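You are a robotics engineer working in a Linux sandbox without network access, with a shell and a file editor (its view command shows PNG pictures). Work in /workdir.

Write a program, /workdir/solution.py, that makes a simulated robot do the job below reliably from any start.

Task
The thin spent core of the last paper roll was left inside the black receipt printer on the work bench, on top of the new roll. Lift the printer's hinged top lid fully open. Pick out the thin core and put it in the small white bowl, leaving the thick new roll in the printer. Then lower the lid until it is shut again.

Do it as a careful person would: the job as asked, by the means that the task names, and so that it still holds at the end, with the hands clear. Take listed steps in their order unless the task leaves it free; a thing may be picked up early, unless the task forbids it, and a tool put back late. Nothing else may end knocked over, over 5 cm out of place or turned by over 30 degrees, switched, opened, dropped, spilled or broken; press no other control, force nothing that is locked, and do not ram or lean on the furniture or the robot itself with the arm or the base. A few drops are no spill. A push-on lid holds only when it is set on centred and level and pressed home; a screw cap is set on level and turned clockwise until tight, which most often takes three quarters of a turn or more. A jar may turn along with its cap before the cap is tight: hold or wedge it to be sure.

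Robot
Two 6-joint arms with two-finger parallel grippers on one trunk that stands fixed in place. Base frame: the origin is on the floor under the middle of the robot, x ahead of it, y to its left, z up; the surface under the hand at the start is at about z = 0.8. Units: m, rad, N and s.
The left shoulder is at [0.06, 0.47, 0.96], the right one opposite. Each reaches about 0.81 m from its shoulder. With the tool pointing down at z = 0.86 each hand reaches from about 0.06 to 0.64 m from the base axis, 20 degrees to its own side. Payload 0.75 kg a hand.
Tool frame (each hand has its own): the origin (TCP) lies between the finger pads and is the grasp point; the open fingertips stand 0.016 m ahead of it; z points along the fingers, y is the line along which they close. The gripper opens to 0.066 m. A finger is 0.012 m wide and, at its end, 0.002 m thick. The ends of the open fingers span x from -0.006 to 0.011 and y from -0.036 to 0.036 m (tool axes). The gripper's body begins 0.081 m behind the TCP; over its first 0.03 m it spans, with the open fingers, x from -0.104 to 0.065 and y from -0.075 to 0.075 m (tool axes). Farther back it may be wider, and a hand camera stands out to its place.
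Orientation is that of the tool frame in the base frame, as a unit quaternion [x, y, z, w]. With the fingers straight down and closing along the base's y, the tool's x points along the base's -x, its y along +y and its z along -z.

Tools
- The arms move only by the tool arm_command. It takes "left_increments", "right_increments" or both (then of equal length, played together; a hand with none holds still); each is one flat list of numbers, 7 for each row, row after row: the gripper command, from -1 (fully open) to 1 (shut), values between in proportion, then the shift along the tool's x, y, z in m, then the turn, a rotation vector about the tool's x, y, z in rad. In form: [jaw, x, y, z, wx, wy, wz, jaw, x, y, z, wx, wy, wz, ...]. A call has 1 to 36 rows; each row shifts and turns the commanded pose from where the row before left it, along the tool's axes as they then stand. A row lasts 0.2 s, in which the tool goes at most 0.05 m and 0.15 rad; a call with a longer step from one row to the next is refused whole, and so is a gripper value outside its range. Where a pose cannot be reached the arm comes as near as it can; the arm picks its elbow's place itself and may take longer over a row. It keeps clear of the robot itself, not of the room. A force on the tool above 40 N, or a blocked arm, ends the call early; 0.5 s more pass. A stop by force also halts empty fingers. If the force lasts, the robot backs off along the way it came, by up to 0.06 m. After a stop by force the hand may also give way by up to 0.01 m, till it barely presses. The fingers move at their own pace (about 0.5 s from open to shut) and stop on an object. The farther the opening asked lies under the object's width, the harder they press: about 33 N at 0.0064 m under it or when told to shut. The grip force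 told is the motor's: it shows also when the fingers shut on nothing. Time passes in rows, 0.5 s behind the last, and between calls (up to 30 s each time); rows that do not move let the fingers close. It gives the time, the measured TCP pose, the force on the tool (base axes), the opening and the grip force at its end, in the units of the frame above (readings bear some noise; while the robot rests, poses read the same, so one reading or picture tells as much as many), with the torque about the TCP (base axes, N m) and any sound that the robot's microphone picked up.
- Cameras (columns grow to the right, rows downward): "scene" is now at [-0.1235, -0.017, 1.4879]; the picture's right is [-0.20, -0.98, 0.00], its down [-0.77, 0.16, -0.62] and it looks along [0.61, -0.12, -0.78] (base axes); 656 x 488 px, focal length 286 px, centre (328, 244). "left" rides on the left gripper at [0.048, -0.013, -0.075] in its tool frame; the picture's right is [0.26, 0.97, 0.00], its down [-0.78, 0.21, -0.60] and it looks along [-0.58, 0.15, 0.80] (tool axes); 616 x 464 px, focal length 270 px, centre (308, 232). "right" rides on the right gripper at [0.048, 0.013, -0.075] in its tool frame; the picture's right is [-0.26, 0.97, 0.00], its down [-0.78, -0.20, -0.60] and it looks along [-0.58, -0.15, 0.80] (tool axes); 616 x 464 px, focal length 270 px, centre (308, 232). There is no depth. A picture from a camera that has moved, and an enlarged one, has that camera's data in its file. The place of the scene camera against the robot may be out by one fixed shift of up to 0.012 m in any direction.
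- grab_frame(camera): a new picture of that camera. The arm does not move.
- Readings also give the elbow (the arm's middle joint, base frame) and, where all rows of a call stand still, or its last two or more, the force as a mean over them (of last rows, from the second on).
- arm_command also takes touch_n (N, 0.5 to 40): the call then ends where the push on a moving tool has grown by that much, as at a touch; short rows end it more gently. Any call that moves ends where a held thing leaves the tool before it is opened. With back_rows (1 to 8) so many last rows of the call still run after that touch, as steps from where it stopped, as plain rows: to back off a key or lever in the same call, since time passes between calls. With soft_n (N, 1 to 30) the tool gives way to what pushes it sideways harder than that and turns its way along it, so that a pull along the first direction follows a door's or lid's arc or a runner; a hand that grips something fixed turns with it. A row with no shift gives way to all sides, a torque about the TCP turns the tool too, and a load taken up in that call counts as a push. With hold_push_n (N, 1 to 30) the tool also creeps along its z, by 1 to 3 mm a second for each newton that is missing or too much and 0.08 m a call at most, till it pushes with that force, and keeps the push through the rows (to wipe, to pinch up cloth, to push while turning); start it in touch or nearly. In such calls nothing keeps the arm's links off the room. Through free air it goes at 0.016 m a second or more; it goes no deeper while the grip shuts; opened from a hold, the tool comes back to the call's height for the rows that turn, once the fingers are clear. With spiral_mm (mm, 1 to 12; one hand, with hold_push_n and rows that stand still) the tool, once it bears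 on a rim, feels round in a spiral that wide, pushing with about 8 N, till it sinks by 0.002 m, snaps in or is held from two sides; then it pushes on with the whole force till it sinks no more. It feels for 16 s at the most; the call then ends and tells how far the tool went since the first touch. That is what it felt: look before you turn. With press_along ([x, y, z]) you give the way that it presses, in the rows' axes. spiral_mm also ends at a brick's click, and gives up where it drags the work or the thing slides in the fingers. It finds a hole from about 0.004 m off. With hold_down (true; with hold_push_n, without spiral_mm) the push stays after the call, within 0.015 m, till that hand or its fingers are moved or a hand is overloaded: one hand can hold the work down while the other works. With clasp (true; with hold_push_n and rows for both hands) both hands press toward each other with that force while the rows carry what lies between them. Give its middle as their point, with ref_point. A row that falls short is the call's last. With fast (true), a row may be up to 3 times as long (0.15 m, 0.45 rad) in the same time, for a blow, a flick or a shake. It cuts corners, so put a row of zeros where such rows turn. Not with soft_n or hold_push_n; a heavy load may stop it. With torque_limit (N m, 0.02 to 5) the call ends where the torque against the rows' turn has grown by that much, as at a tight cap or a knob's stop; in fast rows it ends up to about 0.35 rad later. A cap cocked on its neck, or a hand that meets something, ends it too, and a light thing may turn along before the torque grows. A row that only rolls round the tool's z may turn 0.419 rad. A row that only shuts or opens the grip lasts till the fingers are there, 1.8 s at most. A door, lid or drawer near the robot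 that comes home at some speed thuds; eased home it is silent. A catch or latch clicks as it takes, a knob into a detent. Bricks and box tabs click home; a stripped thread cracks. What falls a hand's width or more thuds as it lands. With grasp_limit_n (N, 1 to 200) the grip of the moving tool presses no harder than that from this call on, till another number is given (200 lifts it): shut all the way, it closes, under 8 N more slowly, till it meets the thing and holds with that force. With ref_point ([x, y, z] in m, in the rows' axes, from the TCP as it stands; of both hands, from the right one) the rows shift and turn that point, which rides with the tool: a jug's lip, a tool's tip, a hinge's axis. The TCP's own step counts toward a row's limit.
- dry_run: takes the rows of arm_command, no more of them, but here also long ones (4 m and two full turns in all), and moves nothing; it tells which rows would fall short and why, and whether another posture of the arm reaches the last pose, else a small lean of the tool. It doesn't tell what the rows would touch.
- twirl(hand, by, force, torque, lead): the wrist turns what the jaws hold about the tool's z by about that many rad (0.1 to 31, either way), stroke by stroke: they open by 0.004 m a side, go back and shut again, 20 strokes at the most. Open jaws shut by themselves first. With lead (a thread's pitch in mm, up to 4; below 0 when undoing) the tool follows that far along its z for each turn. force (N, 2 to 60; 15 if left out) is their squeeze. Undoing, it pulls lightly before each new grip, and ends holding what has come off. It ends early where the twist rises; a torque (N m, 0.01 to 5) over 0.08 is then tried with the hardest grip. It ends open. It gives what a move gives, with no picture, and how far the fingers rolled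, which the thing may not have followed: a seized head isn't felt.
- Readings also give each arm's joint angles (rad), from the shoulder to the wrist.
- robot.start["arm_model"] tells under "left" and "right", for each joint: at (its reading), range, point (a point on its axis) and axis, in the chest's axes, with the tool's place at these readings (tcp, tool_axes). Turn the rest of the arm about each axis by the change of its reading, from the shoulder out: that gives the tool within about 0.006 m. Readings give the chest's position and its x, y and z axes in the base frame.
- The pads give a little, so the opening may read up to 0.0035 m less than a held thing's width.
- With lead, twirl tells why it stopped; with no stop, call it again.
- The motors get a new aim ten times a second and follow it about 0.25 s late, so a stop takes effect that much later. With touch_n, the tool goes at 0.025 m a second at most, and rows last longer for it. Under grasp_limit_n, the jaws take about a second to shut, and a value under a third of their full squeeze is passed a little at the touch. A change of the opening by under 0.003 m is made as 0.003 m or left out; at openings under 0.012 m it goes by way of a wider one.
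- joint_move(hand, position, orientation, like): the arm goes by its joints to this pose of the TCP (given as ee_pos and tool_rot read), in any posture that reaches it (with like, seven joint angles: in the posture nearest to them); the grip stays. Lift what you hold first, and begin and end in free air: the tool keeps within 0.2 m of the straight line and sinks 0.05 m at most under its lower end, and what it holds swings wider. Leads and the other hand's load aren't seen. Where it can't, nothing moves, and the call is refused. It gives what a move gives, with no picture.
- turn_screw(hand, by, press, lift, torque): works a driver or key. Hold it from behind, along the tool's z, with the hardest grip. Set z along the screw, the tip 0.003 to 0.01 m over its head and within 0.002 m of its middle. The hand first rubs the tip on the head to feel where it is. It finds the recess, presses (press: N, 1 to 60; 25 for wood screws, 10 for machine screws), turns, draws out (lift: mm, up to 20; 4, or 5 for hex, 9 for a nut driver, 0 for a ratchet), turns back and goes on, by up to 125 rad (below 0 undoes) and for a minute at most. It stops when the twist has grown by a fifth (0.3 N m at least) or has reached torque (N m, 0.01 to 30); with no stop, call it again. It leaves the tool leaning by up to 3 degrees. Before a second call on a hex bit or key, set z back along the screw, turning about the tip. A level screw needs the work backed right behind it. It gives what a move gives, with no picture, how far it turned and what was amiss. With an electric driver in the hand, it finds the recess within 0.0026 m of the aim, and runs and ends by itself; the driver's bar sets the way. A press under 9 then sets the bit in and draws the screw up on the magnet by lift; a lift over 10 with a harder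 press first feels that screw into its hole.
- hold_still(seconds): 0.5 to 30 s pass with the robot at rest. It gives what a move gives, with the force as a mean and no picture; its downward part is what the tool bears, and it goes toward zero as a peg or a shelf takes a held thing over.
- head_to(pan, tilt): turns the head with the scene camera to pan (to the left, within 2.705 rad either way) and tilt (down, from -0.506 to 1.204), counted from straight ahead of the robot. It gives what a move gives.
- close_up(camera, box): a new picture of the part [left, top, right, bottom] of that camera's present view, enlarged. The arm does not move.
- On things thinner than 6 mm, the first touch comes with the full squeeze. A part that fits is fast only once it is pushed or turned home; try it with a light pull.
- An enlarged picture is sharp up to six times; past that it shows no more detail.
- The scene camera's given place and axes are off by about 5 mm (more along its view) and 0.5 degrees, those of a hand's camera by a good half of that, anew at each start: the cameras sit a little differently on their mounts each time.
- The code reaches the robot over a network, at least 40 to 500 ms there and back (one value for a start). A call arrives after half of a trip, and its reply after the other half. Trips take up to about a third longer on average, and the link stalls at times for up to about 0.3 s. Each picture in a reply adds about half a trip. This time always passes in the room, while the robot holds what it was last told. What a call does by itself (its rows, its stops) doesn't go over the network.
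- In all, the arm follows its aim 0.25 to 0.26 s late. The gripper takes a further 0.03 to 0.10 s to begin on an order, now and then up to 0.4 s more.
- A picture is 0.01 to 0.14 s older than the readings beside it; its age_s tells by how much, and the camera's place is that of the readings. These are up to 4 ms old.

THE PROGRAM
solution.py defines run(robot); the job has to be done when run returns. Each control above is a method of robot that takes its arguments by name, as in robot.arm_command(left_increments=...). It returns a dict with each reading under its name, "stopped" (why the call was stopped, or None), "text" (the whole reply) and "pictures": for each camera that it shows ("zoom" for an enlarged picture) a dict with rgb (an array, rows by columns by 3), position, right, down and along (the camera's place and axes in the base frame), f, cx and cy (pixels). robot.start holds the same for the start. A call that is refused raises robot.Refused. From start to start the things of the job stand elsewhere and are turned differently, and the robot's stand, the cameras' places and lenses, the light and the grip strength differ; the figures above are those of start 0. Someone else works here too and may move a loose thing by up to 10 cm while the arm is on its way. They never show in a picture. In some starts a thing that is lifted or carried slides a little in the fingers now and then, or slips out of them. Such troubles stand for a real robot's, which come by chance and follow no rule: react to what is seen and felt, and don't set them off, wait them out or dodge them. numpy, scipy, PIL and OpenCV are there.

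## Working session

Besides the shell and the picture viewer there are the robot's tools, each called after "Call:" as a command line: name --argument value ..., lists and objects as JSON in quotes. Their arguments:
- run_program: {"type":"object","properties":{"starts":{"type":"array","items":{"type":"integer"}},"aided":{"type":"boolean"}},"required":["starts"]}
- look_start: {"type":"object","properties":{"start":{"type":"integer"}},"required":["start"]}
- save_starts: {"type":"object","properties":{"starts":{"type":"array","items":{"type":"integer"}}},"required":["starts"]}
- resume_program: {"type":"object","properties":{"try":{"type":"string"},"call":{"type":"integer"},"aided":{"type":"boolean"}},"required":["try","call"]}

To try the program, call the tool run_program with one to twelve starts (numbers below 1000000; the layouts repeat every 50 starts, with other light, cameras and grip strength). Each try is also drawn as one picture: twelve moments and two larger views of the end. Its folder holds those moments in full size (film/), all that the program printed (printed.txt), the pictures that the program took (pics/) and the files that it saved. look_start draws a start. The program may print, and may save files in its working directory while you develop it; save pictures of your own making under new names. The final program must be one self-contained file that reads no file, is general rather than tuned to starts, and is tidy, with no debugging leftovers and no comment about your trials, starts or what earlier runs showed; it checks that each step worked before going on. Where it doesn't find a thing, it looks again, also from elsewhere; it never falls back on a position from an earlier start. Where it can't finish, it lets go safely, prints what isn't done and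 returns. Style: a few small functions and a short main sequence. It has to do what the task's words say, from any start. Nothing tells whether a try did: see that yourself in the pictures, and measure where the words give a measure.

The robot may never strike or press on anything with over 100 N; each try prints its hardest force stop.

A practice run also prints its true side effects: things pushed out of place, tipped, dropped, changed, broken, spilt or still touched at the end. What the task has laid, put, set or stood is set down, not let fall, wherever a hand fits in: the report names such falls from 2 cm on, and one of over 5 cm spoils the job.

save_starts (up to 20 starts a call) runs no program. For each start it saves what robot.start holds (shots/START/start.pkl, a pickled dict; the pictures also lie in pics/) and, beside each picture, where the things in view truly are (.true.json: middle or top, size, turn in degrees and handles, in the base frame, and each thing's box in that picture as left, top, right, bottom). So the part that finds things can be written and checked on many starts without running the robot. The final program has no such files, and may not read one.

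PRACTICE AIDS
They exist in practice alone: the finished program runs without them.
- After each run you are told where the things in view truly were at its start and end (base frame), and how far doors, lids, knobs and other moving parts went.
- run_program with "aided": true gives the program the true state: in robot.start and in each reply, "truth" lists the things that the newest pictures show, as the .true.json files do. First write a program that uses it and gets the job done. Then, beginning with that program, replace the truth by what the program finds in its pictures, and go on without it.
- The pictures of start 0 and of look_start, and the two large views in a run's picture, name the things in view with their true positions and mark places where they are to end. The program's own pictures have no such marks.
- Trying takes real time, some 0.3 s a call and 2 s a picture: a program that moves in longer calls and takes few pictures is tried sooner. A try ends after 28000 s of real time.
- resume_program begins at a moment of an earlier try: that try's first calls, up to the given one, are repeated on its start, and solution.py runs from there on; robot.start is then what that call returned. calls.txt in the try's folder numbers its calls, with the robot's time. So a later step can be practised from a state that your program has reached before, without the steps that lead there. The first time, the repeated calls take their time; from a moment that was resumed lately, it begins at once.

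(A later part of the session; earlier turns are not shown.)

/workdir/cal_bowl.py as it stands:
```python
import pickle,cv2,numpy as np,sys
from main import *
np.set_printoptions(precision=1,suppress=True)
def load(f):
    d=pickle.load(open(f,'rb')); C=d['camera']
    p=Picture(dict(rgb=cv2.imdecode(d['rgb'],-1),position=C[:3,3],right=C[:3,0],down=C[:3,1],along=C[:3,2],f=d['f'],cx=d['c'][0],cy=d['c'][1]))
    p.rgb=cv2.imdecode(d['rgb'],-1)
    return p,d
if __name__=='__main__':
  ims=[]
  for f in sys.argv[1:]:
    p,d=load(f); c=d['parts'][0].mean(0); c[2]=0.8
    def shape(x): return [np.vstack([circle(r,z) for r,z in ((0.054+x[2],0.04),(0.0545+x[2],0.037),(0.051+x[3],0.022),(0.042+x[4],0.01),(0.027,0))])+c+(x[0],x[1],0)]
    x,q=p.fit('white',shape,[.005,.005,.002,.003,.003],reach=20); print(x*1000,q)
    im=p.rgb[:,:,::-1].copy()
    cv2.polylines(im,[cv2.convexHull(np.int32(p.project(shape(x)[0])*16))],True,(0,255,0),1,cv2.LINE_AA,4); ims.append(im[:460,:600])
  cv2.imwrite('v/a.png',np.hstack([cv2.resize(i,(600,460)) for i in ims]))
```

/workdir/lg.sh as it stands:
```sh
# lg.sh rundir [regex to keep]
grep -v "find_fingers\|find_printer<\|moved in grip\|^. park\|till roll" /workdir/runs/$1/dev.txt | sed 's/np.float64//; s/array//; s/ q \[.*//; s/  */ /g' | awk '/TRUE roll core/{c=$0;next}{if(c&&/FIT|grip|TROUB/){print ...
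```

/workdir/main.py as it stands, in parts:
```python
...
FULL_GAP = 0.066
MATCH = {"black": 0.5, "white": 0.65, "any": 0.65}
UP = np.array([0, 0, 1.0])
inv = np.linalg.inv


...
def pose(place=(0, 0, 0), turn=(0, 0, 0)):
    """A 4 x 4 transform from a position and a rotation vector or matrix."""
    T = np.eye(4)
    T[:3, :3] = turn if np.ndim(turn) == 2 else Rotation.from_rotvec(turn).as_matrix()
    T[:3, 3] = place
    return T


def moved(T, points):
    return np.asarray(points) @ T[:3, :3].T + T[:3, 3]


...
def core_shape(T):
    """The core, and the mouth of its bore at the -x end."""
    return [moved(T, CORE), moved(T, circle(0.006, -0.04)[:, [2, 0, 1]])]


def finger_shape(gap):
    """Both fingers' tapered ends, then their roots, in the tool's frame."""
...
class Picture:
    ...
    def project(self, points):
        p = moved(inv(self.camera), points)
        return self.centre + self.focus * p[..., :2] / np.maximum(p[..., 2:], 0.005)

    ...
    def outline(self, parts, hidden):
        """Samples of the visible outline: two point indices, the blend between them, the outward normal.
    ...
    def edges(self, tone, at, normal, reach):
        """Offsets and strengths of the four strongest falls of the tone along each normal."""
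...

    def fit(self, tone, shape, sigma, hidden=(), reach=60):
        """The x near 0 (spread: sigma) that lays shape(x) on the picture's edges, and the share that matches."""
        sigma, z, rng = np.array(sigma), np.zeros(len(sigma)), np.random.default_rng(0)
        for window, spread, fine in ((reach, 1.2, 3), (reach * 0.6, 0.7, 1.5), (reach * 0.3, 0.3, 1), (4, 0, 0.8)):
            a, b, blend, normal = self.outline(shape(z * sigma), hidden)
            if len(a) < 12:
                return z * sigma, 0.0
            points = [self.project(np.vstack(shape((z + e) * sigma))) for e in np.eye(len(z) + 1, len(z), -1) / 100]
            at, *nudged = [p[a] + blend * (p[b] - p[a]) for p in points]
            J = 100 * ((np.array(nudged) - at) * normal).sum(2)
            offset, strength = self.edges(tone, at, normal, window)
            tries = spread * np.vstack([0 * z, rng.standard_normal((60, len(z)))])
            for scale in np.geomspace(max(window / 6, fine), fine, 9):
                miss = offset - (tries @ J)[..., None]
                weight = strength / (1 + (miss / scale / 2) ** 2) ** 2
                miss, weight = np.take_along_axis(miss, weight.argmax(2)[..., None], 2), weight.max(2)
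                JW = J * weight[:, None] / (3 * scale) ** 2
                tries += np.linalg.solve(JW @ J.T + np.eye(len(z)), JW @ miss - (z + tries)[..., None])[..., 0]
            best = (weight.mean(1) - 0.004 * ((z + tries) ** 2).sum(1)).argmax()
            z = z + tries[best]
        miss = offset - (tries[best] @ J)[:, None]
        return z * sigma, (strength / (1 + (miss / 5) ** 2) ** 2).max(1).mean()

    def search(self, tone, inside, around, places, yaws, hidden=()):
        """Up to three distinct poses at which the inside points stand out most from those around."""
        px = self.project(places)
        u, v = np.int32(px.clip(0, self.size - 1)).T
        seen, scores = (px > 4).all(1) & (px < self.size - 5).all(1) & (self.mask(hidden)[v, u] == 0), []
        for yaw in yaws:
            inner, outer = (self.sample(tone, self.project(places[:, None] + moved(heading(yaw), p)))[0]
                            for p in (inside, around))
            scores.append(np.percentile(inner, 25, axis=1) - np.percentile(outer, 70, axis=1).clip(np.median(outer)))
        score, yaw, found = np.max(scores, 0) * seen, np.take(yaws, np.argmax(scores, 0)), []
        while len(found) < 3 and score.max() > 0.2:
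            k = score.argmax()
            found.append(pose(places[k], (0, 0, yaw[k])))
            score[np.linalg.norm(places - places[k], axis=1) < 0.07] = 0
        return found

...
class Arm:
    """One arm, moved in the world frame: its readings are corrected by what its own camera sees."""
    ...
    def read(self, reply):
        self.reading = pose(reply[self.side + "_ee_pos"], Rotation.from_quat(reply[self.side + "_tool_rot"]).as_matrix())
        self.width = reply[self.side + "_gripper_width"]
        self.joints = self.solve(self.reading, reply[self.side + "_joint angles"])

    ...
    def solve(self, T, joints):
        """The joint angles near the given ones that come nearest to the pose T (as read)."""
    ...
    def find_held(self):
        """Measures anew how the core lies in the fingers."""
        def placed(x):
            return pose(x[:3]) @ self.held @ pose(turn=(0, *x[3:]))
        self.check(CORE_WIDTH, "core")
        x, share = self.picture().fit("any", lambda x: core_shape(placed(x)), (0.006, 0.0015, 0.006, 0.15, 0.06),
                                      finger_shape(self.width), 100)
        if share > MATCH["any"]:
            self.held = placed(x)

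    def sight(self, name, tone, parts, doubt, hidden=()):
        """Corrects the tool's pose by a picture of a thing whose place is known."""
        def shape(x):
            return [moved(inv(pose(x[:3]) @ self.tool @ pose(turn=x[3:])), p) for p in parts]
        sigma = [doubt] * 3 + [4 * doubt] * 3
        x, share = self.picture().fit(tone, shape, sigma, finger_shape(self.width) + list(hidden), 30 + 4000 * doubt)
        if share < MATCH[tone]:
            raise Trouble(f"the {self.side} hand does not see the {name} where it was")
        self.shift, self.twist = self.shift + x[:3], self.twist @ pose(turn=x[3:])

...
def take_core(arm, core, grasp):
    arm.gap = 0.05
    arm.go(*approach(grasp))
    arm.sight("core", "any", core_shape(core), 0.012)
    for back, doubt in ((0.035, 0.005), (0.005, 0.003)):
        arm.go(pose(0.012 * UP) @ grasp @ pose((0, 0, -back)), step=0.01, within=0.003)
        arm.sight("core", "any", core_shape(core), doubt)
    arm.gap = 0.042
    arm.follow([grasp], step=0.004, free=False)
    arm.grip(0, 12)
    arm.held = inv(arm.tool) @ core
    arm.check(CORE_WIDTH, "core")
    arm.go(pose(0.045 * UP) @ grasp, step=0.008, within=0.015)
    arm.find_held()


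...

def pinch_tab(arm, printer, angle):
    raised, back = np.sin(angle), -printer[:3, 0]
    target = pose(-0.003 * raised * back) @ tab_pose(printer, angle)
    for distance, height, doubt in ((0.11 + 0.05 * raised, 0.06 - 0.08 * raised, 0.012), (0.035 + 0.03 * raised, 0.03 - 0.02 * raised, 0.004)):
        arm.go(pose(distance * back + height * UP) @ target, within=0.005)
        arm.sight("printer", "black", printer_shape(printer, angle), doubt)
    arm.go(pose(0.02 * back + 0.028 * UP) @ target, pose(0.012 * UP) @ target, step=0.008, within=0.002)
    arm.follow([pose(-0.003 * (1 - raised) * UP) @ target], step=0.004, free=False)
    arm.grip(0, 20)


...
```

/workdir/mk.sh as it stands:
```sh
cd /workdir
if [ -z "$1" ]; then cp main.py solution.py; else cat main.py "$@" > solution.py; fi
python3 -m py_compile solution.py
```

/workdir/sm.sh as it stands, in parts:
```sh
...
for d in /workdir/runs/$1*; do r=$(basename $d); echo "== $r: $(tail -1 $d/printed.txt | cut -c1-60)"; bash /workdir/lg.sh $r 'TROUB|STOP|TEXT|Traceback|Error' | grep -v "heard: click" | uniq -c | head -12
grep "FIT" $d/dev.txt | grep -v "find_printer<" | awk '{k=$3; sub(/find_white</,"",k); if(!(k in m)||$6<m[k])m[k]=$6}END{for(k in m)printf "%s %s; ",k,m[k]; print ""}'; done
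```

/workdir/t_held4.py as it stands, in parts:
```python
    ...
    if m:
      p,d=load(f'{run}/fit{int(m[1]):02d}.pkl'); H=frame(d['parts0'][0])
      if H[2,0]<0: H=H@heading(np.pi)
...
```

View /workdir/v/a.png

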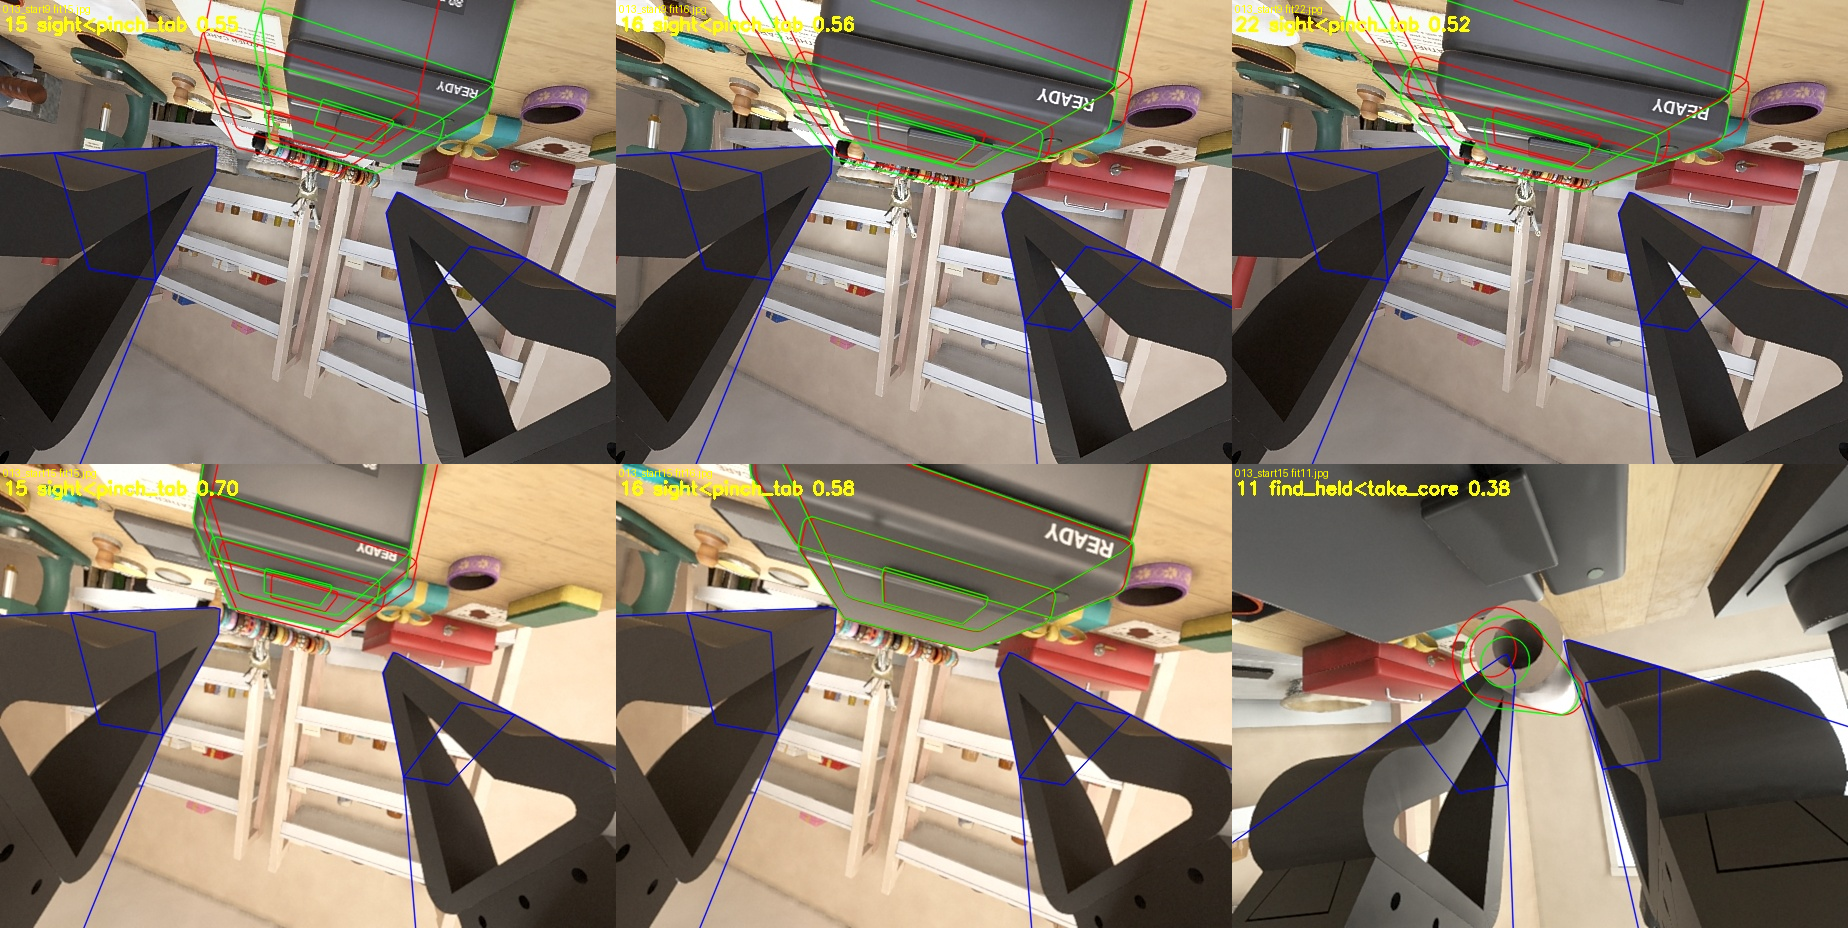

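```bash
cd /workdir && nproc && cat > t_cap.py <<'EOF'
import os; os.environ['OMP_NUM_THREADS']=os.environ['OPENBLAS_NUM_THREADS']='1'
import numpy as np,glob,pickle,cv2,re,sys,time,collections,types
from multiprocessing import Pool
cv2.setNumThreads(1)
src=open('main.py').read()
for a,b in zip(sys.argv[1::2],sys.argv[2::2]):
    assert a in src,a; src=src.replace(a,b)
M=types.ModuleType('main'); exec(src,M.__dict__); sys.modules['main']=M
from main import *
from cal_bowl import load
def job(a):
    f,kind,doubt=a
    p,d=load(f); rng=np.random.default_rng(sum(f.encode())); out=[]
    tone={'grey':'any'}.get(d['tone'],d['tone'])
    for k in range(5):
        e=rng.standard_normal(6)*np.r_[[doubt]*3,[4*doubt]*3]*0.9
        E=pose(e[:3],e[3:])
        arm=Arm.__new__(Arm); arm.reading=np.eye(4); arm.shift=np.zeros(3); arm.twist=np.eye(4); arm.picture=lambda:p; arm.side='x'
        arm.width=2*abs(d['hidden'][0][0][1])
        res=[]; f0=p.fit
        def spy(*a,**k): r=f0(*a,**k); res.append(r[1]); return r
        p.fit=spy
        try: arm.sight('x',tone,[moved(inv(E),q) for q in d['parts']],doubt,d['hidden'][4:]); acc=True
        except Trouble: acc=False
        del p.fit
        P=np.vstack(d['parts']); G=moved(inv(arm.tool)@inv(E),P)
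        vis=P[:,2]>-0.03
        err=np.median(np.linalg.norm(p.project(G)-p.project(P),axis=1))
        out.append((kind,'ok' if acc and err<6 else 'WRONG' if acc else 'rej',res[-1]))
    return out
J=[]
for run in sorted(glob.glob('runs/013*')):
    if run.endswith('start9'): continue
    last=None; n=0
    for l in open(run+'/dev.txt'):
        m=re.search(r'FIT (\d+) sight<(\S+)',l)
        if m:
            first=last!=m[2] or m[2]=='pinch_tab' and n%2==0
            kind=m[2]+('_open' if m[2]=='pinch_tab' and n>=2 else '')+('1' if first else '2')
            n+=m[2]=='pinch_tab'; last=m[2]
            J.append((f'{run}/fit{int(m[1]):02d}.pkl',kind,.012 if first else .004))
t=time.time()
with Pool() as P: R=sum(P.map(job,J),[])
for k in sorted({r[0] for r in R}):
    c=collections.Counter(r[1] for r in R if r[0]==k)
    print(f'{k:18s}',dict(c),'wrong shares',sorted(int(r[2]*100) for r in R if r[0]==k and r[1]=='WRONG')[-8:],'min ok',round(min(r[2] for r in R if r[0]==k and r[1]=='ok'),2))
print(round(time.time()-t))
EOF
python3 t_cap.py; python3 t_cap.py '30 + 4000 * doubt' '30 + 10000 * doubt'
```

```text
2
lay_in_bowl1       {'ok': 51, 'WRONG': 3, 'rej': 1} wrong shares [70, 86, 92] min ok 0.81
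lay_in_bowl2       {'ok': 55} wrong shares [] min ok 0.77
pinch_tab1         {'ok': 54, 'WRONG': 1} wrong shares [58] min ok 0.63
pinch_tab2         {'ok': 55} wrong shares [] min ok 0.54
pinch_tab_open1    {'ok': 55} wrong shares [] min ok 0.68
pinch_tab_open2    {'ok': 55} wrong shares [] min ok 0.72
take_core1         {'ok': 61, 'rej': 4} wrong shares [] min ok 0.87
take_core2         {'ok': 130} wrong shares [] min ok 0.88
27
lay_in_bowl1       {'ok': 50, 'WRONG': 3, 'rej': 2} wrong shares [77, 86, 92] min ok 0.83
lay_in_bowl2       {'ok': 55} wrong shares [] min ok 0.77
pinch_tab1         {'ok': 53, 'WRONG': 2} wrong shares [54, 57] min ok 0.62
pinch_tab2         {'ok': 55} wrong shares [] min ok 0.54
pinch_tab_open1    {'ok': 55} wrong shares [] min ok 0.68
pinch_tab_open2    {'ok': 55} wrong shares [] min ok 0.72
take_core1         {'ok': 60, 'rej': 4, 'WRONG': 1} wrong shares [72] min ok 0.78
take_core2         {'ok': 129, 'rej': 1} wrong shares [] min ok 0.88
36
```

```bash
cd /workdir && python3 - <<'EOF'
s=open('main.py').read()
i=s.index('    def fit(self'); j=s.index('    def search(self')
new='''    def settle(self, tone, shape, z, hidden, reach):
        """Improves z, in units of its spread, until shape(z) lies on edges; also gives the share that does."""
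        for window, spread, fine in ((reach, 1, 3), (reach * 0.6, 0.6, 1.5), (reach * 0.3, 0.3, 1), (5, 0, 0.8)):
            a, b, blend, normal = self.outline(shape(z), hidden)
            if len(a) < 12:
                return z, 0.0
            points = [self.project(np.vstack(shape(z + e))) for e in np.eye(len(z) + 1, len(z), -1) / 100]
            at, *nudged = [p[a] + blend * (p[b] - p[a]) for p in points]
            J = 100 * ((np.array(nudged) - at) * normal).sum(2)
            offset, strength = self.edges(tone, at, normal, window)
            tries = spread * np.vstack([0 * z, RANDOM.standard_normal((30, len(z)))])
            for scale in np.geomspace(max(window / 6, fine), fine, 9):
                miss = offset - (tries @ J)[..., None]
                weight = strength / (1 + (miss / scale / 2) ** 2) ** 2
                miss, weight = np.take_along_axis(miss, weight.argmax(2)[..., None], 2), weight.max(2)
                JW = J * weight[:, None] / (3 * scale) ** 2
                tries += np.linalg.solve(JW @ J.T + np.eye(len(z)), JW @ miss - (z + tries)[..., None])[..., 0]
            step = tries[(weight.mean(1) - 0.004 * ((z + tries) ** 2).sum(1)).argmax()]
            z = z + step
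        return z, (strength / (1 + ((offset - (step @ J)[:, None]) / 5) ** 2) ** 2).max(1).mean()

    def fit(self, tone, shape, sigma, hidden=(), reach=60, starts=12):
        """The x near 0 (spread: sigma) that lays shape(x) on the picture's edges, and the share that matches."""
        fits = []
        for z in np.vstack([np.zeros(len(sigma)), RANDOM.standard_normal((starts - 1, len(sigma)))]):
            fits.append(self.settle(tone, lambda z: shape(z * sigma), z, hidden, reach))
            if fits[-1][1] > 0.85:
                break
        z, share = max(fits, key=lambda fit: fit[1] - 0.004 * fit[0] @ fit[0])
        return z * sigma, share

'''
s=s[:i]+new+s[j:]
s=s.replace('''inv = np.linalg.inv
''','''RANDOM = np.random.default_rng(0)
inv = np.linalg.inv
''')
open('main.py','w').write(s)
EOF
python3 t_cap.py; cat > t_9.py <<'EOF'
from main import *
from cal_bowl import load
np.set_printoptions(precision=1,suppress=True)
for n in (15,21,27):
    p,d=load(f'runs/013_start9/fit{n}.pkl')
    for k in range(3):
      x,q=p.fit('black',lambda x:[moved(inv(pose(x[:3],x[3:])),P) for P in d['parts0']],[.012]*3+[.048]*3,d['hidden'],78); print(n,x*1000,round(q,2))
p,d=load('runs/013_start15/fit11.pkl')
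P=d['parts0'][0]; a,b=P[:32].mean(0),P[32:].mean(0); x=(b-a)/.08; y=(P[0]-a)/.011; H=pose((a+b)/2,np.c_[x,y,np.cross(x,y)])
for k in range(3):
    x,q=p.fit('any',lambda x:core_shape(pose(x[:3])@H@pose(turn=(0,*x[3:]))),(0.006, 0.0015, 0.006, 0.15, 0.06),d['hidden'],100); print(x*1000,q)
EOF
python3 t_9.py; bash lg.sh 013_start15 | sed -n 8,26p
```

```text
lay_in_bowl1       {'ok': 52, 'WRONG': 3} wrong shares [85, 86, 92] min ok 0.85
lay_in_bowl2       {'ok': 55} wrong shares [] min ok 0.78
pinch_tab1         {'ok': 55} wrong shares [] min ok 0.6
pinch_tab2         {'ok': 55} wrong shares [] min ok 0.55
pinch_tab_open1    {'ok': 55} wrong shares [] min ok 0.69
pinch_tab_open2    {'ok': 55} wrong shares [] min ok 0.73
take_core1         {'ok': 65} wrong shares [] min ok 0.87
take_core2         {'ok': 130} wrong shares [] min ok 0.88
152
15 [ -3.3 -36.1 -18.2 100.5 -53.4  64.2] 0.88
15 [ -3.2 -36.2 -18.2  99.8 -53.7  64.6] 0.88
15 [ -3.2 -36.3 -18.1  99.4 -53.4  65.5] 0.88
21 [ -3.7 -35.7 -18.6 101.  -54.8  63.3] 0.91
21 [ -4.2 -35.7 -18.6 101.  -53.5  60.3] 0.9
21 [ -3.6 -35.8 -18.6 100.9 -55.4  63.2] 0.91
27 [ -3.9 -35.9 -18.4  97.8 -56.3  61.9] 0.89
27 [ -4.1 -35.9 -18.4  97.8 -55.9  60.9] 0.89
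27 [ -4.  -35.9 -18.4  97.8 -56.   61.6] 0.89
[  -0.1    0.8    0.8  -14.4 -136.8] 0.7540355797641626
[  -0.1    0.8    0.8  -15.  -137.3] 0.7551312742709257
[  -0.1    0.8    0.8  -14.5 -137.1] 0.7548686749274767
 FIT 7 find_white<find_core white share 0.96 x [ -7.8 5. 5.3 -94. ]
 find_core (([0.3974, 0.149 , 0.9423]), (90.6)) 
r take_core t16 to [0.384 0.063 1.013] err [ 4.3 -3.7 -8.4] rot [-1.3 0.1 -0.3] w 0.05 F [-12. -16. -4.]
r take_core t18 to [0.384 0.063 1.013] err [ 1. 0.7 -5.4] rot [-0.3 0.1 0.1] w 0.05 F [-6. -7. -7.]
 FIT 8 sight<take_core any share 0.94 x [ -1. 3. -0.1 7.1 -20.9 10.8]
r take_core t20 to [0.393 0.116 0.987] err [ 2.2 -1. -2.2] rot [-0.3 -0.8 0.4] w 0.05 F [-14. -22. -4.]
r take_core t21 to [0.393 0.116 0.987] err [-1.3 1.6 -1. ] rot [-0. 0.5 -0.2] w 0.05 F [-11. -15. -3.]
 FIT 9 sight<take_core any share 0.92 x [-0.9 -1.9 1.7 -1.2 0.2 -0.6]
r take_core t23 to [0.396 0.137 0.966] err [ 1.1 -0.5 0.1] rot [-0.2 -0.1 -0.2] w 0.05 F [-17. -25. -4.]
 FIT 10 sight<take_core any share 0.94 x [-0.4 -0.5 1.1 -0.7 3.8 -1. ]
r take_core t25 to [0.397 0.14 0.951] err [-0.2 -0.4 2.2] rot [-0.2 0.1 -0.1] w 0.042 F [3. 4. 6.]
 grip [(0.066, 0.0), (0.0216, 9.8)]
r take_core t30 to [0.397 0.14 0.996] err [-1.1 1.1 -0.6] rot [ 0.1 -0.4 0.6] w 0.0216 F [-17. -26. -6.]
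 TRUE roll core ([0.4, 0.152, 0.987], -98.0, 2)
 FIT 11 find_held<take_core any share 0.38 x [ -1. -0.1 -0.8 39.3 -68.5]
r make_way t39 to [ 0.369 -0.467 0.855] err [2.1 1.6 5.2] rot [ 0.2 -1.1 -0.8] w 0.0214 F [ 2. -1. 6.]
 find_printer (([0.45 , 0.1494, 0.8 ]), (0.5)) 0.0
l pinch_tab t45 to [0.278 0.148 0.997] err [-0.3 -0.2 0.7] rot [-0.2 0.1 0.1] w 0.066 F [-0. 13. -2.]
 TRUE roll core ([0.373, -0.458, 0.846], -92.0, 11)
```

```bash
cd /workdir && python3 - <<'EOF'
s=open('main.py').read()
def rep(a,b):
    global s
    assert s.count(a)==1,a
    s=s.replace(a,b)
rep('''    arm.held = inv(arm.tool) @ core
''','''    seen = inv(arm.tool) @ core
    arm.held = pose(seen[:3, 3] * (1, 0, 1), (0, -np.arctan2(seen[2, 0], seen[0, 0]), 0))
''')
rep("reach=60, starts=12):","reach=60, starts=3):")
rep("30 + 4000 * doubt)","30 + 4000 * doubt,\n                                      int(1200 * doubt))")
rep("finger_shape(self.width), 100)","finger_shape(self.width), 100, 10)")
rep('"any": 0.65}','"any": 0.68}')
open('main.py','w').write(s)
EOF
bash mk.sh dev.py
```

```text
(no output)
```

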